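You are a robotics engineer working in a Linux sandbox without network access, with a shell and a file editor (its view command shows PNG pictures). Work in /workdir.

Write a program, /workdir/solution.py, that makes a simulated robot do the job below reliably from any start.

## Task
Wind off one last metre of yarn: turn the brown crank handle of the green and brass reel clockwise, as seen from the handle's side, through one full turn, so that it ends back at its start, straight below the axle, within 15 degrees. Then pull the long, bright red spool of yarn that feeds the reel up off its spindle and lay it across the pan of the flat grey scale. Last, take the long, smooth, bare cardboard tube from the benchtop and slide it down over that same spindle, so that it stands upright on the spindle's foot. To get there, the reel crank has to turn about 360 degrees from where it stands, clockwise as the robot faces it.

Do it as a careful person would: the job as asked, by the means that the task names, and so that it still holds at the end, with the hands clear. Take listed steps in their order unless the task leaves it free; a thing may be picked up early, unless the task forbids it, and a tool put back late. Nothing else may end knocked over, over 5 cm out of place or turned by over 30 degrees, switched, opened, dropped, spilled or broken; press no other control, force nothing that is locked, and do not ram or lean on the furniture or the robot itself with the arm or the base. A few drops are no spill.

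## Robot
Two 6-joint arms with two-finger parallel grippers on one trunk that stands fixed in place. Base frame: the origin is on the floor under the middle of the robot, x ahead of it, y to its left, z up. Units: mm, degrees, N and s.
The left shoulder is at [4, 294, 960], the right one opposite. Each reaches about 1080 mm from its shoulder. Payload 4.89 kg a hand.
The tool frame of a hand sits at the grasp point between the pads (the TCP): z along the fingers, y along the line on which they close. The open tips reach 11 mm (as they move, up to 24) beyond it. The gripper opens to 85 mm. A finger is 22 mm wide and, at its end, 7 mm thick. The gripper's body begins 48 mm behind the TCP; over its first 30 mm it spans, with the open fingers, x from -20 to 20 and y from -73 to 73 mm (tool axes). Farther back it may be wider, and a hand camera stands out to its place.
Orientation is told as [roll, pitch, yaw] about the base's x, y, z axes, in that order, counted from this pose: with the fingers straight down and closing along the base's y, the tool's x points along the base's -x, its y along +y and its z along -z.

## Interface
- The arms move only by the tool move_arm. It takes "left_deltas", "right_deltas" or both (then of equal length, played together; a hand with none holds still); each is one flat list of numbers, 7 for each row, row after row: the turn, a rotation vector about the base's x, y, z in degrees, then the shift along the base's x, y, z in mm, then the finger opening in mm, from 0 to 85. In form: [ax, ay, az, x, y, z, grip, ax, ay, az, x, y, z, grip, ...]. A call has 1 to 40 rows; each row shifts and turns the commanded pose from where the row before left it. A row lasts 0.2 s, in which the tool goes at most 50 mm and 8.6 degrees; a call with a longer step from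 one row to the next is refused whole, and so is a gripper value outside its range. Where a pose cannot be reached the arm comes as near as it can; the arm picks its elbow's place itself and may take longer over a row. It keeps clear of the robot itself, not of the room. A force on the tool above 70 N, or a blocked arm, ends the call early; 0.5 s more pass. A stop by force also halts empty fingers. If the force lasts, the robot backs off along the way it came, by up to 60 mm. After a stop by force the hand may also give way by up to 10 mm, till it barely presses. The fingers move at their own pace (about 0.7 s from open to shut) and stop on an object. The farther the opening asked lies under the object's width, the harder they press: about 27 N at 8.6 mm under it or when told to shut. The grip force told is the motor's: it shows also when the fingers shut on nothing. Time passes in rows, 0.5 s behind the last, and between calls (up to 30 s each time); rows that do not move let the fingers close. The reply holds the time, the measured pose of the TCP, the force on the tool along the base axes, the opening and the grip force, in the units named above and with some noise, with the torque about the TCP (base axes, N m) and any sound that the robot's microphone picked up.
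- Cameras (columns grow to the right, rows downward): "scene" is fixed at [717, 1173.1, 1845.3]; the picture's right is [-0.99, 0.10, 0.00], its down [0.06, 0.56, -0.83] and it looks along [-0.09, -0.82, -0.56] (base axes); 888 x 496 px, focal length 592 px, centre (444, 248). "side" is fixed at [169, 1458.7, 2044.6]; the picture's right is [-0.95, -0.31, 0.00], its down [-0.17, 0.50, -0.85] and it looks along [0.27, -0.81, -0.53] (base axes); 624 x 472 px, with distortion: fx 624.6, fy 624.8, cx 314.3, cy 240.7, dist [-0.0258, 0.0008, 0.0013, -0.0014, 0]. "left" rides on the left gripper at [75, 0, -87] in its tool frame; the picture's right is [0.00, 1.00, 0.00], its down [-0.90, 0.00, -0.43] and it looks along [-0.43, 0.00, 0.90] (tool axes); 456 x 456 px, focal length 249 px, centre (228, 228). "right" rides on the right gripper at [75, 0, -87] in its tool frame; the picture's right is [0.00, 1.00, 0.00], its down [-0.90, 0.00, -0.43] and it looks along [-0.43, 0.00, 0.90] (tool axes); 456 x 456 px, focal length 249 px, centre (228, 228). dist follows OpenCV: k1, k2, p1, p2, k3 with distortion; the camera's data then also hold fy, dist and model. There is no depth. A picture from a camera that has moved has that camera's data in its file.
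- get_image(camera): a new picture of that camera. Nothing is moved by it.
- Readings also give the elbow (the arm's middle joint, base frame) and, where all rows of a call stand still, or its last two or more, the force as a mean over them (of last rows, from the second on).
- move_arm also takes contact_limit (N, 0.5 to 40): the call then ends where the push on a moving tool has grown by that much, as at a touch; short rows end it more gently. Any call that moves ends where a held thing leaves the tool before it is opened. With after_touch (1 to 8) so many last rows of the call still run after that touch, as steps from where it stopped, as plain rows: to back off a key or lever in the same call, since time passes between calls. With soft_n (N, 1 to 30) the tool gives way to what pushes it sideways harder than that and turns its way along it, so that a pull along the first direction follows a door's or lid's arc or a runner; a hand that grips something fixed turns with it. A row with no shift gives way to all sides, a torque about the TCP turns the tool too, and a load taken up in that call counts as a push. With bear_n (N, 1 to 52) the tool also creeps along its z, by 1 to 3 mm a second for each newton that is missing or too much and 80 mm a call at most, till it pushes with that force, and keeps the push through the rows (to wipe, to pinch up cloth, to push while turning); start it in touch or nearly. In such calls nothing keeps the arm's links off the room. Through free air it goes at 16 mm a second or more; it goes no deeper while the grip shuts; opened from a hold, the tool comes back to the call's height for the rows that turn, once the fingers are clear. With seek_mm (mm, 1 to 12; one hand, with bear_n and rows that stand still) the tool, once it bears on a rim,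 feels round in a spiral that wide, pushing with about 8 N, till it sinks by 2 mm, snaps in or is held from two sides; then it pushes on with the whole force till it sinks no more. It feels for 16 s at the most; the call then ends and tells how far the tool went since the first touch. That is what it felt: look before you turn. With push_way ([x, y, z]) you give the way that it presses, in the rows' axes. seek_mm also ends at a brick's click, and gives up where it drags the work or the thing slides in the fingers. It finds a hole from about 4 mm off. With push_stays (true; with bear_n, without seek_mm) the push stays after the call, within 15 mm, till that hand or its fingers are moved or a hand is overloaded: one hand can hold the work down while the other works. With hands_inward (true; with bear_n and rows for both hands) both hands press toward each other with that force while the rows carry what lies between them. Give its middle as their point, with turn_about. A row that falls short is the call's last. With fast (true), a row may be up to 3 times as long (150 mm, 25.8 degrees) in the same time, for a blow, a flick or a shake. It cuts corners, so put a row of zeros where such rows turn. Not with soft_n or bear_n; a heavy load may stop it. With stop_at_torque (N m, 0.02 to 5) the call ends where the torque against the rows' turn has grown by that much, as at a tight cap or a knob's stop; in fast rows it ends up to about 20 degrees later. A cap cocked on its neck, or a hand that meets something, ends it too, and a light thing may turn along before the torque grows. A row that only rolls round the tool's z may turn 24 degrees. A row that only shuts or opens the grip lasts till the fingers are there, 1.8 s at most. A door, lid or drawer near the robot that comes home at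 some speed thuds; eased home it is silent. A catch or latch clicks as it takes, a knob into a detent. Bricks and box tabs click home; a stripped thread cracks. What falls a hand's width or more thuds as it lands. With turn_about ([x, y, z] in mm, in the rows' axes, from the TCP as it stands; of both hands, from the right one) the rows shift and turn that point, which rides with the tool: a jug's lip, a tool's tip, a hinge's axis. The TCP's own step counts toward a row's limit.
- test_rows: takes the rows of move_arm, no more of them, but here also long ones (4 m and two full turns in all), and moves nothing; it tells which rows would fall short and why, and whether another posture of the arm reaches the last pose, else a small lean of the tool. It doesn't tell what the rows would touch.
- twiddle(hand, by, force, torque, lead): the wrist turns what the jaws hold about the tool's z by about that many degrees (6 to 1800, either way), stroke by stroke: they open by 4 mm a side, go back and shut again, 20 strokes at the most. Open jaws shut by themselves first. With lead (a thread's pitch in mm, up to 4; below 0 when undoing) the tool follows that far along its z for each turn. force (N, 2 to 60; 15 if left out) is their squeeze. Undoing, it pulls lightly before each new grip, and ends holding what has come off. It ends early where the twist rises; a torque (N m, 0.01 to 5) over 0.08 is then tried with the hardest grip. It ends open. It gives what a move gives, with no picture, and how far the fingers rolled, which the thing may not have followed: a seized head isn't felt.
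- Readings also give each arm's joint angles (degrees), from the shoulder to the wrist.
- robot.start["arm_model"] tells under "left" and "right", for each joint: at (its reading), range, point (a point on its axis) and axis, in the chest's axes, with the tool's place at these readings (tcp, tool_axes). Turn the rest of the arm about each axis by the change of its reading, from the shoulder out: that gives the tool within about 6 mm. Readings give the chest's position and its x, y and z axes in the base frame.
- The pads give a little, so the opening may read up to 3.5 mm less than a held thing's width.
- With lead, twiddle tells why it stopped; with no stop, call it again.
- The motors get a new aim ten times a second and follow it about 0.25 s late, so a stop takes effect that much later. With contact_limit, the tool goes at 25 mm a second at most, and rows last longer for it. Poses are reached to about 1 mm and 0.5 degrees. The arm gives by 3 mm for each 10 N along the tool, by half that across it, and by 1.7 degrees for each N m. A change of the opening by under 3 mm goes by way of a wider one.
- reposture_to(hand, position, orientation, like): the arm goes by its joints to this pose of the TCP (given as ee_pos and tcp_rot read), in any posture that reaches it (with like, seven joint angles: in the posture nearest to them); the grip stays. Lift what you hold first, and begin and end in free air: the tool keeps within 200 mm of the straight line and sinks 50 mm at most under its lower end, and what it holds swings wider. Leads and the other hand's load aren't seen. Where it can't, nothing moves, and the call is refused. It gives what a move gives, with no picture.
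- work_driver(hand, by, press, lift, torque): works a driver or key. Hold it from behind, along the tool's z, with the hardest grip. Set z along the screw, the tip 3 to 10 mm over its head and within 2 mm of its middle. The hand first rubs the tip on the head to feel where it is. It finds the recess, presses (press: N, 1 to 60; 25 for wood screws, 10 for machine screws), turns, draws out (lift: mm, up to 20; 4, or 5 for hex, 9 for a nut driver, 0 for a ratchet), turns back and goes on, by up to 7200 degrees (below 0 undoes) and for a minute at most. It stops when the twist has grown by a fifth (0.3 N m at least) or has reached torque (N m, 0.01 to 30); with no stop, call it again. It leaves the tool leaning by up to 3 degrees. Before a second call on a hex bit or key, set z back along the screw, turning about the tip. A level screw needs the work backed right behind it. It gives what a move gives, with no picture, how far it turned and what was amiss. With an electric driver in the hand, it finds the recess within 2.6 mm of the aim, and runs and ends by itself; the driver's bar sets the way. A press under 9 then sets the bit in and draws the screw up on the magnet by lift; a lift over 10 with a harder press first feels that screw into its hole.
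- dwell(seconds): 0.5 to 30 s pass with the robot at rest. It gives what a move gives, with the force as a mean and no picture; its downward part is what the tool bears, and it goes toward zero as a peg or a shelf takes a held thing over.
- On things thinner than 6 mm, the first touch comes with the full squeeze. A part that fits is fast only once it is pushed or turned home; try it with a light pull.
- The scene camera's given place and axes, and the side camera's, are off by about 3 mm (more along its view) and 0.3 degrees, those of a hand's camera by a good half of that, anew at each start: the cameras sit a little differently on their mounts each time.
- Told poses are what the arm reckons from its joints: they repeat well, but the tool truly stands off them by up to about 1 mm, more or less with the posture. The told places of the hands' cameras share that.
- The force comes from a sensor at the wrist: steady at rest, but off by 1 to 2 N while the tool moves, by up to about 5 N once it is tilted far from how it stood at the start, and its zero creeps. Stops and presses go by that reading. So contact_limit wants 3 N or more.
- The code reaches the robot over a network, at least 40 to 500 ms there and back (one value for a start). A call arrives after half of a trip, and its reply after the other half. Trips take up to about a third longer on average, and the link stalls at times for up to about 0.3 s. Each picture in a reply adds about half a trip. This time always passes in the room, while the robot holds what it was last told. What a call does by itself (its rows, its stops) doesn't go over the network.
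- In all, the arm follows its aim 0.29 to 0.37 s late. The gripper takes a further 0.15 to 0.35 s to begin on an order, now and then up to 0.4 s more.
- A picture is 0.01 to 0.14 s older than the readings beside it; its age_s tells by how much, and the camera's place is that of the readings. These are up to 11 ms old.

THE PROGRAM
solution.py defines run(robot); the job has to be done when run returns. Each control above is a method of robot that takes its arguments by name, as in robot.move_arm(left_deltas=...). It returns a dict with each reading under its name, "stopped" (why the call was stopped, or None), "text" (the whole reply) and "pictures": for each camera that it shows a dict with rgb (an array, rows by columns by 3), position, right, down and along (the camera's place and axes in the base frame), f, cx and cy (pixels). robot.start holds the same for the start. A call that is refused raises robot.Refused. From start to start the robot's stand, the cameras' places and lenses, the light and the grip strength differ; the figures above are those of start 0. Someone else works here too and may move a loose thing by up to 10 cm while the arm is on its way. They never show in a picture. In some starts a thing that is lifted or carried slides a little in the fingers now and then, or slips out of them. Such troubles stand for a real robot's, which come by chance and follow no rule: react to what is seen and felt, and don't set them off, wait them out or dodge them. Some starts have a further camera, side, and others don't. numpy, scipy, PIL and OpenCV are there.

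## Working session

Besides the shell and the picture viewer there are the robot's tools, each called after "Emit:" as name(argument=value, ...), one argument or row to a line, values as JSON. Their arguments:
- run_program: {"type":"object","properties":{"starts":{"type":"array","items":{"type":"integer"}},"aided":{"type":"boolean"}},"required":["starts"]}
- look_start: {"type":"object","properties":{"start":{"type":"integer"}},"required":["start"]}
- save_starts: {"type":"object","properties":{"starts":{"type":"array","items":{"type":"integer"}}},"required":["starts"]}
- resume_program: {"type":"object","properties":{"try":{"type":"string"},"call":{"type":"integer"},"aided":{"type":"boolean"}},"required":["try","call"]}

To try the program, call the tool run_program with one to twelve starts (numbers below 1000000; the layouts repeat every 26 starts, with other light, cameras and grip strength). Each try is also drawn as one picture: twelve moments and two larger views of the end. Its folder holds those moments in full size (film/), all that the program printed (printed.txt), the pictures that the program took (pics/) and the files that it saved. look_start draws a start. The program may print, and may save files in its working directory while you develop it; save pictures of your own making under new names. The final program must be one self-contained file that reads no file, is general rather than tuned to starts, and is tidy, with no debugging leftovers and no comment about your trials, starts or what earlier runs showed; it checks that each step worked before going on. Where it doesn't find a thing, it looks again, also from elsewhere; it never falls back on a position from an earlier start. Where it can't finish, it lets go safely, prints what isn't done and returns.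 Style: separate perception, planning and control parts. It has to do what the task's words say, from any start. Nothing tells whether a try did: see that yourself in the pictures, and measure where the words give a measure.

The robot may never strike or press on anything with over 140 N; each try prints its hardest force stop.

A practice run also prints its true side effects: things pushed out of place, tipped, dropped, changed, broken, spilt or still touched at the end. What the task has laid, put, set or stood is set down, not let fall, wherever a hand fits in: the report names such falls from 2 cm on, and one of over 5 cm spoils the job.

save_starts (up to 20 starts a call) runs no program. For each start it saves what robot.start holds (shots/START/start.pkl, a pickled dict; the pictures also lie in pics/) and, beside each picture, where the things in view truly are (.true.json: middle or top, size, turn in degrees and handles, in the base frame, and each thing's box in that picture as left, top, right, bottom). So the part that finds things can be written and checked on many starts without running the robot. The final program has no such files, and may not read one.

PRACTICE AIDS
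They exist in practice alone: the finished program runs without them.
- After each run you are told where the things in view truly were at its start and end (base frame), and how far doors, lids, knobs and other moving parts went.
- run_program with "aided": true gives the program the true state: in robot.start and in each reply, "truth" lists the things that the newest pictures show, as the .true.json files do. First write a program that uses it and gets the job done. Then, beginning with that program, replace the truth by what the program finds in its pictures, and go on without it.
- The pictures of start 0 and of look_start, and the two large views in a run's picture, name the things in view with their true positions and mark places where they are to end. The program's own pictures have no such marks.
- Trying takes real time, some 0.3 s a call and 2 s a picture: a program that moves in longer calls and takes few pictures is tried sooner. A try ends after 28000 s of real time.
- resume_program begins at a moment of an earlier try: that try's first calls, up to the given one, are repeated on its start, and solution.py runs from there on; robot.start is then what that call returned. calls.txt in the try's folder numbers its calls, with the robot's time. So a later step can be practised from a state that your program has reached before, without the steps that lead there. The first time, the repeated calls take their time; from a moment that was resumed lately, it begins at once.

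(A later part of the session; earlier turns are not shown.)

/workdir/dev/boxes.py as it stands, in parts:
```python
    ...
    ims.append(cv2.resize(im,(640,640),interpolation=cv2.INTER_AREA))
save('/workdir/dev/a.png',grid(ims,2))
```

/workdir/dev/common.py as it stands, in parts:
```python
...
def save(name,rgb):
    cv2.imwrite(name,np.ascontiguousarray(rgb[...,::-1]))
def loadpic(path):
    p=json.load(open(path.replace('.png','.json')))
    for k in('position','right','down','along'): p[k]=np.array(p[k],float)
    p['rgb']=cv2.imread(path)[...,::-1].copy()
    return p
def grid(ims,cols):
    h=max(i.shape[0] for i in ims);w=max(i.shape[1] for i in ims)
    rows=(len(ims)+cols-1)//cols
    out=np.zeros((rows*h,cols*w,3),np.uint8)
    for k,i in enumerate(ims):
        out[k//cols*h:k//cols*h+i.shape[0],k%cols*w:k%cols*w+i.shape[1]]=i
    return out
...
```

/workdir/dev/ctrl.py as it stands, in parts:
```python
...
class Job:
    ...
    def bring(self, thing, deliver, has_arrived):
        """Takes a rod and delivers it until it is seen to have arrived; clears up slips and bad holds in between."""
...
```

Emit:
run_program(
  starts=[0,1,2,3],
  aided=true,
)

```text
start 0: the program ran to its end; ended at 214 s after 230 calls; force stops 0; side effects: scale was pushed out of place; empty tube was dropped, not set down; empty paper tube was let fall 6 cm into its place; picture: runs/016_start0/film.png
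truly, at the start (base frame, mm): reel crank middle [827.0, -370.0, 1079.0], turned to 0.0 degrees (shut 0.0, open 360.0); threaded madder yarn cop middle [850.0, -40.0, 1018.0], turned -90.0 degrees; yarn scale pan top [808.0, 351.0, 868.0], turned -86.0 degrees; empty paper tube middle [650.0, -90.0, 864.0], turned 90.0 degrees; wrap reel middle [850.0, -255.0, 1045.0], turned -90.0 degrees
truly, at the end (base frame, mm): reel crank middle [827.0, -370.0, 1079.0], turned to 0.0 degrees (shut 0.0, open 360.0); threaded madder yarn cop middle [890.0, 335.0, 893.0], turned 131.0 degrees; yarn scale pan top [901.0, 344.0, 868.0], turned -90.0 degrees; empty paper tube middle [848.0, -41.0, 1018.0], turned -47.0 degrees; wrap reel middle [850.0, -255.0, 1045.0], turned -90.0 degrees
truly, parts that move: reel crank turns from 0 (shut) to 360 (open) degrees: 0 at the start, 0 to 0 on the way, 0 at the end; yarn scale tare button slides from 0 (shut) to 2 (open) mm: -0 at the start, -0 to -0 on the way, -0 at the end; lint roller drum turns from 0 (shut) to 360 (open) degrees: -0 at the start, -0 to 0.2 on the way, 0.2 at the end; stapler arm turns from 0 (shut) to 9 (open) degrees: -0 at the start, -0 to -0 on the way, -0 at the end; left bench drawer slides from 0 (shut) to 330 (open) mm: 0 at the start, 0 to 0 on the way, 0 at the end

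start 1: the program ran to its end; ended at 135 s after 91 calls; force stops 0; side effects: none; picture: runs/016_start1/film.png
truly, at the start (base frame, mm): reel crank middle [677.0, -270.0, 1079.0], turned to 0.0 degrees (shut 0.0, open 360.0); threaded madder yarn cop middle [700.0, 60.0, 1018.0], turned -90.0 degrees; yarn scale pan top [658.0, 451.0, 868.0], turned -86.0 degrees; empty paper tube middle [500.0, 10.0, 864.0], turned 90.0 degrees; wrap reel middle [700.0, -155.0, 1045.0], turned -90.0 degrees
truly, at the end (base frame, mm): reel crank middle [677.0, -270.0, 1079.0], turned to 0.0 degrees (shut 0.0, open 360.0); threaded madder yarn cop middle [648.0, 445.0, 893.0], turned -131.0 degrees; yarn scale pan top [658.0, 451.0, 868.0], turned -86.0 degrees; empty paper tube middle [698.0, 60.0, 1018.0], turned -40.0 degrees; wrap reel middle [700.0, -155.0, 1045.0], turned -90.0 degrees; metre pointer middle [571.0, -345.0, 1013.0], turned to 0.0 degrees (shut 0.0, open 360.0); gorse yarn cop middle [788.0, -430.0, 1502.0], turned -90.0 degrees
truly, parts that move: reel crank turns from 0 (shut) to 360 (open) degrees: 0 at the start, 0 to 0 on the way, 0 at the end; metre pointer turns from 0 (shut) to 360 (open) degrees: 0 at the start, 0 to 0 on the way, 0 at the end; stapler arm turns from 0 (shut) to 9 (open) degrees: -0 at the start, -0 to -0 on the way, -0 at the end; lint roller drum turns from 0 (shut) to 360 (open) degrees: -0 at the start, -0 to -0 on the way, -0 at the end; yarn scale tare button slides from 0 (shut) to 2 (open) mm: -0 at the start, -0 to -0 on the way, -0 at the end

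start 2: the program ran to its end; ended at 131 s after 104 calls; force stops 0; side effects: empty tube was dropped, not set down; empty paper tube was let fall 11 cm into its place; picture: runs/016_start2/film.png
truly, at the start (base frame, mm): reel crank middle [727.0, -270.0, 1079.0], turned to 0.0 degrees (shut 0.0, open 360.0); threaded madder yarn cop middle [750.0, 60.0, 1018.0], turned -90.0 degrees; yarn scale pan top [708.0, 451.0, 868.0], turned -86.0 degrees; empty paper tube middle [550.0, 10.0, 864.0], turned 90.0 degrees; wrap reel middle [750.0, -155.0, 1045.0], turned -90.0 degrees
truly, at the end (base frame, mm): reel crank middle [727.0, -270.0, 1079.0], turned to 0.0 degrees (shut 0.0, open 360.0); threaded madder yarn cop middle [707.0, 451.0, 893.0], turned -129.0 degrees; yarn scale pan top [708.0, 451.0, 868.0], turned -86.0 degrees; empty paper tube middle [749.0, 59.0, 1018.0], turned -16.0 degrees; wrap reel middle [750.0, -155.0, 1045.0], turned -90.0 degrees; metre pointer middle [622.0, -345.0, 1013.0], turned to 0.0 degrees (shut 0.0, open 360.0)
truly, parts that move: reel crank turns from 0 (shut) to 360 (open) degrees: 0 at the start, 0 to 0 on the way, 0 at the end; metre pointer turns from 0 (shut) to 360 (open) degrees: 0 at the start, 0 to 0 on the way, 0 at the end; stapler arm turns from 0 (shut) to 9 (open) degrees: -0 at the start, -0 to -0 on the way, -0 at the end; lint roller drum turns from 0 (shut) to 360 (open) degrees: -0 at the start, -0 to -0 on the way, -0 at the end; yarn scale tare button slides from 0 (shut) to 2 (open) mm: -0 at the start, -0 to -0 on the way, -0 at the end; left bench drawer slides from 0 (shut) to 330 (open) mm: 0 at the start, 0 to 0 on the way, 0 at the end

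start 3: the program ran to its end; ended at 128 s after 92 calls; force stops 0; side effects: none; picture: runs/016_start3/film.png
truly, at the start (base frame, mm): reel crank middle [777.0, -320.0, 1079.0], turned to 0.0 degrees (shut 0.0, open 360.0); threaded madder yarn cop middle [800.0, 10.0, 1018.0], turned -90.0 degrees; yarn scale pan top [758.0, 401.0, 868.0], turned -86.0 degrees; empty paper tube middle [600.0, -40.0, 864.0], turned 90.0 degrees; wrap reel middle [800.0, -205.0, 1045.0], turned -90.0 degrees
truly, at the end (base frame, mm): reel crank middle [777.0, -320.0, 1079.0], turned to 0.0 degrees (shut 0.0, open 360.0); threaded madder yarn cop middle [757.0, 402.0, 894.0], turned -129.0 degrees; yarn scale pan top [758.0, 401.0, 868.0], turned -86.0 degrees; empty paper tube middle [801.0, 10.0, 1018.0], turned -55.0 degrees; wrap reel middle [800.0, -205.0, 1045.0], turned -90.0 degrees
truly, parts that move: reel crank turns from 0 (shut) to 360 (open) degrees: 0 at the start, 0 to 0 on the way, 0 at the end; metre pointer turns from 0 (shut) to 360 (open) degrees: 0 at the start, 0 to 0 on the way, 0 at the end; stapler arm turns from 0 (shut) to 9 (open) degrees: -0 at the start, -0 to -0 on the way, -0 at the end; lint roller drum turns from 0 (shut) to 360 (open) degrees: -0 at the start, -0 to -0 on the way, -0 at the end; yarn scale tare button slides from 0 (shut) to 2 (open) mm: -0 at the start, -0 to -0 on the way, -0 at the end; left bench drawer slides from 0 (shut) to 330 (open) mm: 0 at the start, 0 to 0 on the way, 0 at the end
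```

```bash
cd /workdir; cat > dev/f.sh <<'E'
grep -v "pic right" | grep -v "r glide" | sed -E 's/ cale.*//; s/<bring(_tube)?|<slide_tube_on_|<pick_up_|<take//g; s/stopped in row/stop/; s/ F \[[^]]*\]//; s/Rod//' | cut -c1-${1:-135}
E
echo == 0; sed -n '/SCALE MOVED/,$p' runs/016_start0/out.txt | grep -c unreach;  sed -n '/SCALE MOVED/,$p' runs/016_start0/out.txt | grep -v unreach | sed -n '/lift_clear/,$p' | bash dev/f.sh | head -64; echo == 2; awk '/DROP/{n++} n>=2' runs/016_start2/out.txt | bash dev/f.sh | head -24
```

```text
== 0
78
48 l lift_clear<pull_off 1 P[848, -41, 1168][0, -60, -32] d [0.5, 0.0, 0.8] gap 35.3 
   pic left  cop[850.0, -42.0, 1176.0]y-89.0t1 tube[650.0, -90.0, 864.0]y90.0t90
   fit find_held [851.5, -44.3, 1178.2][-0.014, 0.003, 1.0] 0.74/1.40
51 l pull_off 1 P[848, -41, 1168][0, -60, -32] d [0.6, -0.1, 0.3] gap 33.5 
54 l glide<travel<hover_over_pan 1 P[745, 355, 1069][0, 0, -39] d [0.3, 0.7, 1.3] gap 33.5 
56 l glide<travel<hover_over_pan 1 P[805, 355, 959][0, 31, -39] d [-0.0, -0.6, -0.3] gap 33.5 
   pic left  cop[810.0, 349.0, 956.0]y-129.0t91 tube[650.0, -90.0, 864.0]y90.0t90
   fit find_held [811.4, 346.1, 955.4][0.774, -0.633, 0.014] 0.72/1.40
   fit find_pan None 0.78/0.12 0.27/0.25
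   fit find_pan [881.5, 336.0, 870.3][1.0, -0.016, 0.0] 0.59/0.81 0.17/1.00
63 l glide<travel<hover_over_pan 1 P[848, 341, 1069][0, 0, -138] d [0.3, 0.9, -0.5] gap 33.5 
65 l glide<travel<hover_over_pan 1 P[908, 341, 959][0, 32, -138] d [-0.2, -0.6, 0.7] gap 33.5 
   pic left  cop[903.0, 336.0, 957.0]y132.0t91 tube[650.0, -90.0, 864.0]y90.0t90
   fit find_held None 0.53/1.60
   pic left  cop[903.0, 336.0, 957.0]y132.0t91 tube[650.0, -90.0, 864.0]y90.0t90
   fit find_held [917.4, 354.4, 943.6][-0.715, -0.68, 0.162] 0.58/1.60
   fit find_pan [879.6, 342.4, 870.3][1.0, -0.012, 0.0] 0.62/0.38 0.18/0.38
74 l glide<travel<hover_over_pan 1 P[886, 327, 969][0, 41, -139] d [0.3, 0.7, 0.2] gap 33.5 
   pic left  cop[881.0, 323.0, 965.0]y124.0t100 tube[650.0, -90.0, 864.0]y90.0t90
   fit find_held None 0.52/1.60
   pic left  cop[881.0, 323.0, 965.0]y124.0t100 tube[650.0, -90.0, 864.0]y90.0t90
   fit find_held None 0.51/1.60
   pic left  cop[881.0, 323.0, 965.0]y124.0t100 tube[650.0, -90.0, 864.0]y90.0t90
   fit find_held None 0.49/1.65
89 l touch_down<put_down 1 P[887, 327, 878][0, 41, -139] d [0.7, -0.1, 24.8] gap 33.5 stop 11 (left hand): the force on the tool change
91 l release<draw_back<let_go 1 P[887, 327, 903][0, 41, -139] d [-1.1, 0.1, 1.0] gap 60.5 
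92 l glide<draw_back<let_go 1 P[887, 327, 973][0, 41, -139] d [-1.1, 0.1, 0.5] gap 60.5 
98 l glide<travel<search 1 P[883, 343, 1103][0, -10, 0] d [0.6, -0.4, 0.7] gap 60.8 
   pic left  cop[880.0, 327.0, 893.0]y130.0t90 tube[650.0, -90.0, 864.0]y90.0t90
   fit find_lying [882.6, 323.3, 892.4][-0.768, -0.64, 0.0] 0.82/1.00 0.77/1.00 0.71/1.00 0.66/1.00
104 l glide<travel<hover_to_grasp 1 P[892, 331, 964][0, 30, -140] d [0.4, -0.5, -0.4] gap 70.6 
   pic left  cop[880.0, 327.0, 893.0]y130.0t90 tube[650.0, -90.0, 864.0]y90.0t90
   fit find_lying [876.8, 326.4, 892.4][-0.768, -0.64, 0.0] 0.80/0.70 0.70/0.80 0.70/0.80 0.45/1.00
106 l glide<grip_lying<pick_up 1 P[888, 336, 939][0, 30, -140] d [-0.4, 0.1, -0.5] gap 70.6 
108 l touch_down<grip_lying<pick_up 1 P[888, 336, 899][0, 30, -140] d [0.1, -0.3, -0.4] gap 70.6 
111 l touch_down<grip_lying<pick_up 1 P[888, 336, 872][0, 30, -140] d [-0.0, 0.3, 15.9] gap 70.9 stop 8 (left hand): the force on the t
112 l grip_lying<pick_up 1 P[888, 336, 895][0, 30, -140] d [0.1, -0.2, -0.4] gap 70.6 
114 l grip<grip_lying<pick_up 1 P[888, 336, 895][0, 30, -140] d [-0.2, -0.5, 0.3] gap 32.8 
116 l glide<pick_up 1 P[888, 336, 1005][0, 30, -140] d [0.0, 0.1, -0.6] gap 32.4 
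119 l glide<travel<hover_over_pan 1 P[906, 350, 958][0, 30, -138] d [0.1, 0.0, 1.2] gap 32.4 
   pic left  cop[899.0, 343.0, 955.0]y133.0t90 tube[650.0, -90.0, 864.0]y90.0t90
   fit find_held [906.3, 353.1, 946.4][-0.711, -0.693, 0.119] 0.56/1.45
   fit find_pan [879.3, 343.3, 870.3][1.0, -0.002, 0.0] 0.76/0.38 0.20/0.38
126 l glide<travel<hover_over_pan 1 P[896, 339, 968][0, 37, -139] d [0.7, -0.6, -0.6] gap 32.4 
128 l touch_down<lay_spool 1 P[896, 339, 920][0, 37, -139] d [-0.4, 0.3, 0.2] gap 32.4 
131 l touch_down<lay_spool 1 P[896, 339, 895][0, 37, -139] d [-0.5, 0.9, 7.4] gap 32.4 stop 11 (left hand): the force on the tool chang
133 l release<draw_back<let_go 1 P[896, 340, 902][0, 37, -139] d [0.0, 0.0, 0.0] gap 60.1 
134 l glide<draw_back<let_go 1 P[896, 340, 972][0, 37, -139] d [0.3, -0.3, 0.1] gap 60.1 
139 l glide<travel<spool_is_on_pan 1 P[881, 343, 1121][0, -10, 0] d [0.2, 0.6, 0.6] gap 85.0 
   pic left  cop[890.0, 335.0, 893.0]y131.0t90 tube[650.0, -90.0, 864.0]y90.0t90
   fit find_lying [893.3, 331.6, 891.7][-0.752, -0.659, 0.0] 0.82/1.00 0.77/1.00 0.73/1.00 0.70/1.00
   fit find_pan [886.2, 341.7, 870.3][1.0, -0.004, 0.0] 0.73/0.69 0.40/0.75
146 l glide<travel<search 1 P[640, -93, 1103][0, -10, 0] d [-0.6, -0.8, -0.1] gap 85.0 
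   pic left  cop[890.0, 335.0, 893.0]y131.0t90 tube[650.0, -90.0, 864.0]y90.0t90
   fit find_lying [654.2, -91.9, 862.4][-0.001, -1.0, 0.0] 0.72/1.00 0.64/1.00 0.55/1.00 0.51/1.00
150 l glide<travel<hover_to_grasp 1 P[653, -80, 949][0, 30, -90] d [0.4, -0.5, 1.0] gap 43.6 
   pic left  cop[890.0, 335.0, 893.0]y131.0t90 tube[650.0, -90.0, 864.0]y90.0t90
   fit find_lying [648.9, -94.4, 866.1][0.0, -1.0, 0.0] 0.72/0.70 0.64/0.70 0.55/0.90 0.48/0.90
152 l glide<grip_lying<pick_up 1 P[649, -80, 924][0, 30, -90] d [-0.4, -0.1, -0.2] gap 43.9 
154 l touch_down<grip_lying<pick_up 1 P[649, -80, 888][0, 30, -90] d [0.3, -0.4, 0.5] gap 43.6 
157 l touch_down<grip_lying<pick_up 1 P[649, -80, 861][0, 30, -90] d [0.5, -0.1, 13.0] gap 43.9 stop 9 (left hand): the force on the to
158 l grip_lying<pick_up 1 P[649, -80, 877][0, 30, -90] d [0.0, 0.0, 0.3] gap 43.9 
160 l grip<grip_lying<pick_up 1 P[649, -80, 877][0, 30, -90] d [0.0, 0.0, 0.0] gap 27.4 
161 l glide<pick_up 1 P[649, -80, 987][0, 30, -90] d [0.3, 0.4, -0.1] gap 26.6 
== 2
*** DROP [738.0, 66.3, 1146.9]
96 l glide<travel<hover_over_spindle 1 P[738, 66, 1147][0, -63, -31] d [-0.4, 0.1, -0.2] gap 24.4 injected drop
97 l glide<travel<hover_over_spindle 1 P[741, 69, 1147][0, -63, -46] d [-0.0, 0.1, 0.2] gap 24.4 
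99 l touch_down<slide_tube_on 1 P[741, 69, 1021][0, -63, -46] d [0.2, 0.3, 125.9] gap 24.4 stop 2 (left hand): the force on the tool ch
   pic left  cop[707.0, 451.0, 893.0]y-129.0t90 tube[750.0, 61.0, 1018.0]y-28.0t0
   fit find_held [751.8, 59.8, 1037.3][0.008, -0.004, 1.0] 0.52/1.35
102 l lift_clear<slide_tube_on 1 P[741, 69, 1282][0, -63, -46] d [0.1, 0.0, -0.3] gap 24.4 
   pic left  cop[707.0, 451.0, 893.0]y-129.0t90 tube[750.0, 61.0, 1153.0]y-28.0t1
   fit find_held [750.9, 60.6, 1152.4][0.012, -0.008, 1.0] 0.60/1.35
105 l glide<travel<hover_over_spindle 1 P[736, 66, 1316][0, -64, -31] d [0.2, -0.2, -0.7] gap 24.4 
   pic left  cop[707.0, 451.0, 893.0]y-129.0t90 tube[750.0, 60.0, 1187.0]y-13.0t1
   fit find_held [750.1, 59.6, 1186.9][-0.001, -0.005, 1.0] 0.65/1.35
108 l glide<travel<hover_over_spindle 1 P[737, 66, 1286][0, -64, -31] d [0.1, -0.6, 1.2] gap 24.4 
113 l touch_down<slide_tube_on 1 P[737, 66, 1160][0, -64, -31] d [0.2, 0.2, -0.2] gap 24.1 
116 l touch_down<slide_tube_on 1 P[737, 66, 1133][0, -64, -31] d [-0.5, 0.3, 15.2] gap 24.1 stop 9 (left hand): the force on the tool c
   pic left  cop[707.0, 451.0, 893.0]y-129.0t90 tube[748.0, 59.0, 1018.0]y-16.0t0
   fit find_held [749.5, 58.8, 1017.7][-0.001, 0.01, 1.0] 0.59/1.35
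119 l release<draw_back<let_go 1 P[736, 66, 1148][0, -64, -30] d [0.8, 0.0, 0.0] gap 59.9 
120 l glide<draw_back<let_go 1 P[652, 117, 1196][0, -64, -30] d [1.1, -0.6, -0.6] gap 59.9 
122 l glide<travel<<genexpr> 1 P[666, 110, 1062][0, -60, -31] d [-0.4, 0.6, 0.5] gap 85.1 
   pic left  cop[707.0, 451.0, 893.0]y-129.0t90 tube[749.0, 59.0, 1018.0]y-16.0t0
   fit find_among [750.3, 58.5, 1016.0][0.006, 0.004, 1.0] 0.61/1.95
125 l glide<travel<spool_is_on_pan 1 P[691, 450, 1120][0, -10, 0] d [-0.2, 0.8, 0.6] gap 85.1 
   pic left  cop[707.0, 451.0, 893.0]y-129.0t90 tube[749.0, 59.0, 1018.0]y-16.0t0
```

```bash
cd /workdir/dev; ls ../runs/016_start0/pics | grep -v json | tr '\n' ' '; python3 - <<'E'
from common import *
fs=[f for f in sorted(glob.glob('/workdir/runs/016_start0/pics/*.png')) if 'scene' not in f and '/000' not in f]
ks=[int(f.split('/')[-1][:3]) for f in fs]
import re
big=[i for i in range(1,len(ks)) if ks[i]-ks[i-1]>20]
print(big,[ks[i] for i in big])
i=big[0]
ims=[]
for f in fs[i:i+4]:
    im=loadpic(f)['rgb'][::-1,::-1].copy();cv2.putText(im,f.split('/')[-1][:-4],(5,16),0,.55,(255,255,0),1);ims.append(im)
save('/workdir/dev/a.png',grid(ims,4))
E
```

```text
000_left.png 000_right.png 000_scene.png 000_side.png 002_left.png 004_right.png 005_scene.png 006_left.png 007_left.png 015_scene.png 016_left.png 017_left.png 020_right.png 024_left.png 027_right.png 030_left.png 038_right.png 039_left.png 046_right.png 047_left.png 081_right.png 082_left.png 085_right.png 086_left.png 120_right.png 121_left.png 125_right.png 126_left.png 129_right.png 130_left.png 140_left.png 144_left.png 170_right.png 171_left.png 196_left.png 201_left.png 205_left.png 218_right.png 219_left.png 226_right.png 227_left.png 229_right.png 230_left.png 233_right.png 234_left.png 240_right.png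 242_left.png 245_right.png 248_left.png 251_left.png [14, 18, 26, 28] [81, 120, 170, 196]
```

View /workdir/dev/a.png

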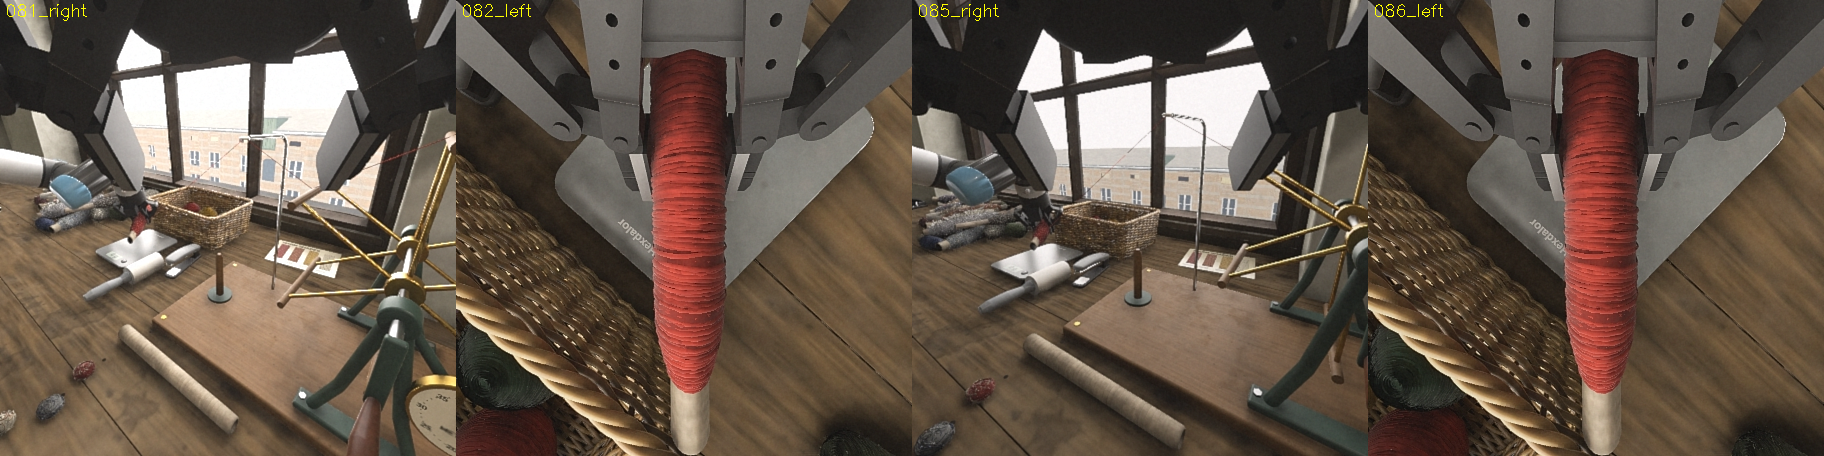

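```bash
cd /workdir/dev && ls -la && cat build.sh && wc -l perc.py plan.py ctrl.py && cat perc.py
```

```text
total 5384
drwxr-xr-x 2 agent agent    4096 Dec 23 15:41 .
drwxr-xr-x 7 agent agent    4096 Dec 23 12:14 ..
-rw-r--r-- 1 agent agent 1399748 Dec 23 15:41 a.png
-rw-r--r-- 1 agent agent 3837199 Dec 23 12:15 b.png
-rw-r--r-- 1 agent agent    1360 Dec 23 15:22 boxes.py
-rwxr-xr-x 1 agent agent     205 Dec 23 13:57 build.sh
-rw-r--r-- 1 agent agent    4800 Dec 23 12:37 collect1.py
-rw-r--r-- 1 agent agent    5182 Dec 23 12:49 collect2.py
-rw-r--r-- 1 agent agent    1655 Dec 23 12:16 common.py
-rw-r--r-- 1 agent agent   53309 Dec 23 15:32 core.py
-rw-r--r-- 1 agent agent   50571 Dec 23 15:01 core_v1.py
-rw-r--r-- 1 agent agent   20644 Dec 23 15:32 ctrl.py
-rw-r--r-- 1 agent agent    1478 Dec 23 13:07 data.py
-rw-r--r-- 1 agent agent     187 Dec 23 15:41 f.sh
-rw-r--r-- 1 agent agent    2056 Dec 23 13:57 footer.py
-rw-r--r-- 1 agent agent    3939 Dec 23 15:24 inject.py
-rw-r--r-- 1 agent agent     444 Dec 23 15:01 keys.py
-rw-r--r-- 1 agent agent    1577 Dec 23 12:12 kin.py
-rw-r--r-- 1 agent agent    1350 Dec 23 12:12 lib0.py
-rw-r--r-- 1 agent agent   19702 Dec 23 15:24 perc.py
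-rw-r--r-- 1 agent agent   12963 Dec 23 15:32 plan.py
-rw-r--r-- 1 agent agent    1430 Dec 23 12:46 prof.py
-rw-r--r-- 1 agent agent     336 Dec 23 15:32 scen.py
-rw-r--r-- 1 agent agent     772 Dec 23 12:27 show.py
-rw-r--r-- 1 agent agent    1482 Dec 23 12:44 stats.py
-rw-r--r-- 1 agent agent    2673 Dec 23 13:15 t1.py
-rw-r--r-- 1 agent agent     803 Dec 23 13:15 t2.py
-rw-r--r-- 1 agent agent    3264 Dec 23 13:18 t3.py
-rw-r--r-- 1 agent agent     941 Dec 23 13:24 t4.py
-rw-r--r-- 1 agent agent     721 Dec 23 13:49 t5.py
#!/bin/bash
cd /workdir/dev; cat perc.py plan.py ctrl.py > core.py; cat core.py "$@" > ../solution.py; python3 -c "import sys; sys.path.insert(0,'..'); import solution; print('ok')"; rm -rf ../__pycache__
  422 perc.py
  272 plan.py
  473 ctrl.py
 1167 total
"""Winds one turn on the wrap reel, lays the red spool on the scale and stands the bare tube on the spindle.

Lengths are in mm, angles in degrees and forces in N. Places are in the robot's base frame.
"""
from collections import namedtuple
from contextlib import suppress
from copy import copy
from itertools import product

import cv2
import numpy as np
from scipy.spatial.transform import Rotation

# ----------------------------------------------------------------------------------------------
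# Geometry and the sizes of things
# ----------------------------------------------------------------------------------------------

AHEAD, LEFT, UP = np.eye(3)

Pose = namedtuple("Pose", "point axes")
Rod = namedtuple("Rod", "centre axis")  # the axis points from the wide end to the narrow one
Fit = namedtuple("Fit", "place score quality seen")

# Profiles are lists of (place along the axis, radius). The spool is yarn on a tube like the bare one.
ROD_HALF = 140.0
SPOOL_RADIUS = 25.3
TUBE_PROFILE = [(-ROD_HALF, 15), (ROD_HALF, 12.5)]
YARN_PROFILE = [(-112, 15), (-98, 20.5), (-88, 23), (-73, 24.8), (39, 24.8), (59, 22.7), (78, 19.7), (104.5, 13.5)]
HANDLE_PROFILE = [(-22.5, 8.5), (-2, 11), (42, 6.5)]

# The reel's parts are told from the top of the spindle's foot, with x along the axle and away from the handle.
FOOT_HEIGHT = 28.0
BOARD_HEIGHT = 22.0
SPINDLE_HEIGHT = 113.0
CRANK_RADIUS = 68.0
HANDLE_FROM_FOOT = np.array([-207.0, -330.0, 139.0])
STAND_LINES = [([-111, 10, 4], [-111, 80, 4]), ([-111, 58, 15], [-111, 35, 72]), ([-111, 31, 92], [-111, 15, 182])]
BOARD = np.array([[-150.0, -500.0], [150.0, 70.0]])
REEL_BOXES = np.array([[[-90, -495, -6], [125, -165, 370]],  # swift and rear stand
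                       [[-122, -415, -6], [-90, -245, 222]],  # front stand
                       [[-232, -345, 125], [-122, -315, 222]],  # crank
                       [[90, -102, -6], [110, -82, 370]],  # post of the yarn guide
                       [[-12, -102, 348], [110, -50, 370]]], float)  # arm of the yarn guide

SCALE_HALF = np.array([110.0, 85.0])
SCALE_HEIGHT = 18.0
PAN_HALF = np.array([73.0, 70.0])
PAN_FROM_MIDDLE = 18.0
BUTTON_FROM_MIDDLE = np.array([-86.0, -55.0, 0.0])


def finger_reach(gap):
    """How far the fingertips reach beyond the TCP."""
    return 25.0 - 0.0018 * gap ** 2


def length(vectors):
    return np.linalg.norm(vectors, axis=-1)


def unit(vectors):
    return vectors / np.maximum(length(vectors), 1e-9)[..., None]


def dot(a, b):
    return (a * b).sum(-1, keepdims=True)


def level(vector):
    """The horizontal part of a vector."""
    return vector * [1.0, 1.0, 0.0]


def turn(axis, degrees):
    return Rotation.from_rotvec(np.asarray(axis) * degrees, degrees=True).as_matrix()


def bearing(vector):
    return np.degrees(np.arctan2(vector[1], vector[0]))


def direction(degrees):
    return turn(UP, degrees) @ AHEAD


def angle_between(a, b):
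    return np.degrees(np.arccos(np.clip(unit(a) @ unit(b), -1.0, 1.0)))


def tool_axes(roll, pitch, yaw):
    return Rotation.from_euler("xyz", [roll, pitch, yaw], degrees=True).as_matrix() @ np.diag([-1.0, 1.0, -1.0])


# ----------------------------------------------------------------------------------------------
# Perception
# ----------------------------------------------------------------------------------------------


def ramp(values, zero, one):
    return np.clip((values - zero) / (one - zero), 0.0, 1.0)


def tones(rgb):
    """Redness, blueness and lightness of each pixel, as logarithms."""
    logs = np.log(cv2.GaussianBlur(np.asarray(rgb, np.float32), (0, 0), 0.7) + 6.0)
    return np.dstack([logs[..., 0] - logs[..., 1], logs[..., 2] - logs[..., 1], logs[..., 1]])


def like_yarn(colour):
    return ramp(colour[..., 0], 0.12, 0.35)


def like_card(colour):
    pale = colour[..., 1] - colour[..., 0]
    return ramp(pale, 0.0, 0.1) * ramp(pale, 0.42, 0.3) * ramp(colour[..., 2], -0.2, 0.15)


def like_shaded_card(colour):
    pale = colour[..., 1] - colour[..., 0]
    return ramp(pale, -0.2, -0.05) * ramp(pale, 0.45, 0.3) * ramp(colour[..., 2], -1.6, -1.0)


def like_grey(colour):
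    return ramp(colour[..., 1] - colour[..., 0], 0.15, 0.32) * ramp(colour[..., 2], -0.1, 0.25)


def like_green(colour):
    return ramp(colour[..., 0], -0.1, -0.22) * ramp(colour[..., 2], 0.3, 0.0)


def like_rosewood(colour):
    return ramp(colour[..., 0] + colour[..., 1], 0.0, 0.1) * ramp(colour[..., 0], -0.22, -0.12)


class View:
    """One picture of a hand camera, with colours counted from that of the bench's wood."""

    def __init__(self, picture, hand, gap, wood=None):
        self.origin = np.array(picture["position"], float)
        self.axes = np.array([picture["right"], picture["down"], picture["along"]], float)
        self.focal = float(picture["f"])
        self.middle = np.array([picture["cx"], picture["cy"]], float) - 0.5
        colour = tones(picture["rgb"])
        self.layers = np.dstack([colour, np.ones(colour.shape[:2], np.float32)])
        for part in gripper_parts(gap):
            self.hide(hand.point + part @ hand.axes.T)
        self.wood = self.commonest_below() if wood is None else wood
        self.layers[..., :3] -= self.wood

    def project(self, points):
        local = (points - self.origin) @ self.axes.T
        pixels = self.middle + self.focal * local[..., :2] / np.maximum(local[..., 2:], 1.0)
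        return np.clip(pixels, -1e4, 1e4).astype(np.float32)

    def rays(self, pixels):
        flat = (np.asarray(pixels, float) - self.middle) / self.focal
        return unit(np.concatenate([flat, np.ones_like(flat[..., :1])], -1) @ self.axes)

    def hide(self, corners):
        """Marks what lies behind a convex body as not seen."""
        mask = np.ones(self.layers.shape[:2], np.float32)
        cv2.fillConvexPoly(mask, cv2.convexHull(np.round(self.project(corners)).astype(np.int32)), 0.0)
        self.layers[..., 3] *= mask

    def commonest_below(self):
        rows, columns = np.indices(self.layers.shape[:2])
        downward = self.rays(np.dstack([columns, rows]))[..., 2] < -0.6
        return np.median(self.layers[downward & (self.layers[..., 3] > 0)][:, :3], axis=0)

    def sample(self, points):
        """The colours at these places, and whether each place is in sight."""
        pixels = self.project(points.reshape(len(points), -1, 3))
        values = cv2.remap(self.layers, pixels, None, cv2.INTER_LINEAR).reshape(points.shape[:-1] + (4,))
        return values[..., :3], values[..., 3] > 0.99


def gripper_parts(gap):
    """Convex bodies in the tool frame that cover the palm and the two fingers."""
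    half, tip = gap / 2, finger_reach(gap)
    parts = [[(x, y, z) for x in (-22, 22) for y in (-45, 45) for z in (-70, -56)]]
    for side in (-1, 1):
        parts.append([(x, side * y, z) for x in (-12, 12) for y in (half - 1, half + 11) for z in (tip - 40, tip + 1)])
        parts.append([(x, side * y, z) for x in (-20, 20)
                      for y, z in ((half - 1, tip - 44), (half + 24, tip - 42), (half + 42, -62), (9, -62))])
    return [np.array(part, float) for part in parts]


class Shape:
    """A body of revolution, with its colour and the quality of match that is enough to take it as seen.

    The outline is told in runs of four points with their outward normals. Distinct tells how far it counts
    against a match if the surroundings have the same colour.
    """

    def __init__(self, profile, likeness, enough, distinct=0.0, runs=8, free_ends=True):
        self.stations, self.radii = np.array(profile, float).T
        self.likeness, self.enough, self.distinct, self.free_ends = likeness, enough, distinct, free_ends
        self.along = np.linspace(self.stations[0], self.stations[-1], 4 * runs + 2)[1:-1, None]
        self.girth = np.interp(self.along, self.stations, self.radii)
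        self.size = self.radii.max()
        self.half = np.array([np.ptp(self.stations) / 2, self.girth.mean()])
        self.press = np.eye(3)

    def squashed(self, across, width):
        """The same shape, pressed to this width."""
        pressed = copy(self)
        pressed.press = np.eye(3) + (min(width / (2 * self.size), 1.0) - 1.0) * np.outer(across, across)
        return pressed

    def outline(self, eye, centres, axes):
        centres, axes = centres[:, None], axes[:, None]
        eye = (eye - centres) @ np.linalg.inv(self.press)
        offset = eye - dot(eye, axes) * axes
        near = unit(offset)
        side = np.cross(axes, near)
        sine = np.minimum(self.girth / length(offset)[..., None], 0.9)
        spine = self.along * axes + self.girth * sine * near
        points = [spine + way * self.girth * np.sqrt(1 - sine ** 2) * side for way in (1, -1)]
        normals = [np.broadcast_to(way * side, spine.shape) for way in (1, -1)]
        arc = np.radians(np.linspace(25, 155, 8))[:, None]
        for end, outward in ((0, -axes), (-1, axes)):
            middle = self.stations[end] * axes
            sight = unit(eye - middle)
            facing = dot(sight, outward)
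            half = np.where((facing > 0) & self.free_ends, -1.0, 1.0)
            points.append(middle + self.radii[end] * (np.cos(arc) * side + np.sin(arc) * half * near))
            normals.append(unit(-half * facing * np.cos(arc) * side + np.sin(arc) * unit(outward - facing * sight)))
        return centres + np.concatenate(points, 1) @ self.press, np.concatenate(normals, 1)


class Plate:
    """A level rectangle that is matched like a Shape; its axis runs along its long side."""

    def __init__(self, half, likeness, enough, distinct):
        self.half, self.likeness, self.enough, self.distinct, self.size = half, likeness, enough, distinct, 20.0
        spread = np.linspace(-0.78, 0.78, 16)[:, None]
        normals = np.array([[1.0, 0.0], [-1.0, 0.0], [0.0, 1.0], [0.0, -1.0]])
        self.points = np.concatenate([(normal + spread * normal[::-1]) * half for normal in normals])
        self.normals = np.repeat(normals, len(spread), 0)

    def outline(self, eye, centres, axes):
        frames = np.stack([axes, np.cross(UP, axes)], 1)
        return centres[:, None] + self.points @ frames, self.normals @ frames


YARN = Shape(YARN_PROFILE, like_yarn, 0.56, distinct=0.9, free_ends=False)
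LIT_CARD = Shape(TUBE_PROFILE, like_card, 0.54, distinct=0.5)
SHADED_CARD = Shape(TUBE_PROFILE, like_shaded_card, 0.48)
HANDLE = Shape(HANDLE_PROFILE, like_rosewood, 0.48, distinct=0.5, runs=4)
SCALE = Plate(SCALE_HALF, like_grey, 0.55, distinct=0.7)


def match(views, shape, centres, axes, slack=0.0):
    """How well the pictures show the shape at each pose: score, quality of the seen outline, share seen.

    Along short lines across the outline, a step of colour counts the more the nearer it is to the outline,
    and the more the inside has the shape's colour. Slack lengthens the lines.
    """
    total, weight = 0.0, 0.0
    for view in views:
        points, normals = shape.outline(view.origin, centres, axes)
        spacing = np.maximum(2.4 * length(points - view.origin) / view.focal, slack * shape.size)[..., None]
        depth = np.full_like(spacing, 0.75 * shape.size)
        offsets = np.stack([-depth, -1.5 * spacing, -0.5 * spacing, 0.5 * spacing, 1.5 * spacing, depth], 1)
        colour, seen = view.sample(points[:, None] + offsets * normals[:, None])
        colour = colour.reshape(len(centres), 6, -1, 4, 3).mean(3)
        seen = seen[:, 2:4].reshape(len(centres), 2, -1, 4).all((1, 3))
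        steps = length(np.diff(colour[:, 1:5], axis=1) * [3.0, 3.0, 1.0])
        edge = (steps / (steps + 0.25) * [[0.55], [1.0], [0.55]]).max(1)
        likeness = shape.likeness(colour[:, 0]) * (1.0 - shape.distinct * shape.likeness(colour[:, 5]))
        total = total + (edge * (0.2 + 0.8 * likeness) * seen).mean(1)
        weight = weight + seen.mean(1)
    return total - 0.3 * weight, total / np.maximum(weight, 1e-6), weight


def refine(views, shape, rod, shifts, leans=()):
    """Fits a shape near a pose by a cross-entropy search along the given shifts and leans of its axis."""
    moves = np.array([np.r_[shift, 0, 0, 0] for shift in shifts] + [np.r_[0, 0, 0, lean] for lean in leans])
    random = np.random.default_rng(0)
    mean, spread = np.zeros(len(moves)), np.eye(len(moves))

    def poses(amounts):
        return rod.centre + amounts @ moves[:, :3], unit(rod.axis + amounts @ moves[:, 3:])

    for slack in (0.5, 0.4, 0.3, 0.2, 0.15, 0.1, 0.05, 0.0, 0.0, 0.0):
        amounts = random.multivariate_normal(mean, spread, 200)
        score = match(views, shape, *poses(amounts), slack)[0] - 0.002 * length(amounts) ** 2
        elite = amounts[np.argsort(score)[-20:]]
        mean = elite.mean(0)
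        spread = np.cov(elite.T) + 0.2 * spread + (0.06 + 0.6 * slack) ** 2 * np.eye(len(moves))
    centres, axes = poses(mean[None])
    return Fit(Rod(centres[0], axes[0]), *(float(value[0]) for value in match(views, shape, centres, axes)))


def best_of(views, shape, centres, axes, penalty=0.0):
    """The one of many poses at which the pictures show the shape best."""
    centres, axes = np.broadcast_arrays(centres, axes)
    centres, axes = centres.reshape(-1, 3), axes.reshape(-1, 3)
    best = np.argmax(match(views, shape, centres, axes, 0.25)[0] - np.ravel(penalty))
    return Rod(centres[best], axes[best])


def trusted(shape, fits, seen):
    """The place of the best of these fits that is convincing, or None."""
    good = [fit for fit in fits if fit.quality >= shape.enough and fit.seen >= seen]
    return max(good, key=lambda fit: fit.score).place if good else None


def around(centre, reach):
    """A cube of places."""
    return centre + np.moveaxis(np.indices((9, 9, 9)) - 4, 0, -1) * reach / 4


def find_among(views, shape, centres, axis, leans=()):
    """Finds a shape at or near one of these places."""
    fit = refine(views, shape, best_of(views, shape, centres, axis), np.eye(3) * 0.4 * shape.size, leans)
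    return trusted(shape, [fit], 0.6 * len(views))


def find_standing_spool(views):
    """Tries the spool at all depths behind each large red patch."""
    fits = []
    for view in views:
        red = (like_yarn(view.layers) * view.layers[..., 3] > 0.6).astype(np.uint8)
        _, _, boxes, middles = cv2.connectedComponentsWithStats(cv2.morphologyEx(red, cv2.MORPH_OPEN, np.ones((3, 3))))
        for patch in 1 + np.argsort(-boxes[1:, cv2.CC_STAT_AREA])[:3]:
            centres = view.origin + np.arange(250, 1300, 8)[:, None] * view.rays(middles[patch])
            rod = best_of(views, YARN, centres + np.arange(-60, 61, 20)[:, None, None] * UP, UP)
            fits.append(refine(views, YARN, rod, np.eye(3) * 12))
    return trusted(YARN, fits, 0.65 * len(views))


def find_reel_heading(views, foot):
    """The way that the reel's axle points, from where its green stand shows around the spindle."""
    half = np.concatenate([np.linspace(start, end, 5) for start, end in STAND_LINES])
    stand = np.concatenate([half, half * [1, -1, 1]]) + HANDLE_FROM_FOOT * LEFT
    headings = np.arange(-60.0, 60.0, 0.5)
    points = foot + np.array([stand @ turn(UP, heading).T for heading in headings])
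    votes = [like_green(colour) * seen for colour, seen in (view.sample(points) for view in views)]
    share = np.convolve(np.max(np.mean(votes, 2), 0), np.ones(3) / 3, "same")
    return headings[np.argmax(share)] if share.max() > 0.3 else None


def patches_from_above(view, shape, height):
    """The two places on a level plane where a patch of the shape's colour, length and width shows best."""
    cell = 4.0
    ahead, left = np.meshgrid(np.arange(150, 1250, cell), np.arange(-750, 950, cell), indexing="ij")
    grid = np.dstack([ahead, left, np.full_like(ahead, height)])
    colour, seen = view.sample(grid)
    plan = ((shape.likeness(colour) - 0.4) * seen).astype(np.float32)
    offsets = np.moveaxis(np.indices((81, 81)) - 40, 0, -1) * cell
    bearings = np.arange(0.0, 180.0, 5.0)
    answers = []
    for degrees in bearings:
        outside = (np.abs(offsets @ turn(UP, degrees)[:2, :2]) - shape.half).max(-1)
        core, rim = outside <= 0, (outside > 3) & (outside < 18)
        answers.append(cv2.filter2D(plan, -1, (core / core.sum() - rim / rim.sum()).astype(np.float32)))
    answer, which = np.max(answers, 0), np.argmax(answers, 0)
    for _ in range(2):
        peak = np.unravel_index(np.argmax(answer), answer.shape)
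        yield Rod(grid[peak], direction(bearings[which[peak]]))
        answer[length(grid - grid[peak]) < 60] = -1.0


def find_lying(views, shape, height, doubt=10.0):
    """Finds a rod that lies at this height, give or take the doubt."""
    fits = []
    for view in views:
        for centre, axis in patches_from_above(view, shape, height):
            across = np.cross(UP, axis)
            shifts = [8 * axis, 4 * across, doubt * unit(view.origin - centre)]
            fits += [refine(views, shape, Rod(centre, way * axis), shifts, [0.04 * across]) for way in (1, -1)]
    return trusted(shape, fits, 0.55 * len(views))


def not_below(view, rod, height):
    """The rod drawn up along the line of sight to this height, if it was taken to be lower."""
    sight = view.origin - rod.centre
    return Rod(rod.centre + sight * max(0.0, height - rod.centre[2]) / sight[2], rod.axis)


def find_pan(views, top, before=None):
    """Finds the middle of the scale's pan; the axis points away from the end with the tare button."""
    fits = [refine(views, SCALE, rod, [8 * AHEAD, 8 * LEFT], [0.05 * np.cross(UP, rod.axis)])
            for view in views for rod in patches_from_above(view, SCALE, top)]
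    body = trusted(SCALE, fits, 0.35 * len(views))
    if body is None:
        return None
    if before is not None and abs(before.axis @ body.axis) > 0.7:
        axis = body.axis * np.sign(before.axis @ body.axis)
    else:
        axis = max((body.axis, -body.axis), key=lambda way: button_darkness(views, body.centre, way))
    return Rod(body.centre + PAN_FROM_MIDDLE * axis, axis)


def button_darkness(views, middle, axis):
    """How dark the spot is where the tare button would be if the scale pointed this way."""
    spots = BUTTON_FROM_MIDDLE + np.array([[x, y, 0] for x in range(-8, 9, 2) for y in range(-8, 9, 2)])
    samples = [view.sample((middle + spots @ turn(UP, bearing(axis)).T)[None]) for view in views]
    light = np.concatenate([colour[seen][:, 2] for colour, seen in samples])
    return -np.percentile(light, 20) if len(light) > 20 else 0.0


def find_held(views, shape, hand, rod):
    """Finds a rod between the fingers; it may have slid along itself, swung, or sunk toward the fingertips."""
    across = hand.axes[:, 1]
    normal = unit(hand.axes[:, 2] - (hand.axes[:, 2] @ rod.axis) * rod.axis)
    ahead = (rod.centre - hand.point) @ rod.axis
    slide, swing, sink = (part[..., None] for part in np.meshgrid(
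        np.arange(-105, 106, 7), np.radians(np.arange(-36, 37, 3)), np.arange(-14, 36, 7), indexing="ij"))
    axes = np.cos(swing) * rod.axis + np.sin(swing) * normal
    centres = rod.centre - ahead * rod.axis + (ahead + slide) * axes + sink * normal
    rod = best_of(views, shape, centres, axes, 0.0003 * abs(slide) + 0.05 * abs(swing) + 0.0005 * abs(sink))
    fit = refine(views, shape, rod, [5 * rod.axis, 4 * normal, 1.5 * across], [0.04 * normal, 0.012 * across])
    return trusted(shape, [fit], 1.0)


def without_spool(view, spool, shape=YARN):
    """The view, with what lies behind the spool marked as not seen."""
    parts = [part.outline(view.origin, spool.centre[None], spool.axis[None]) for part in (shape, SHADED_CARD)]
    view.hide(np.concatenate([(points + 3 * normals)[0] for points, normals in parts]))
    return view
```

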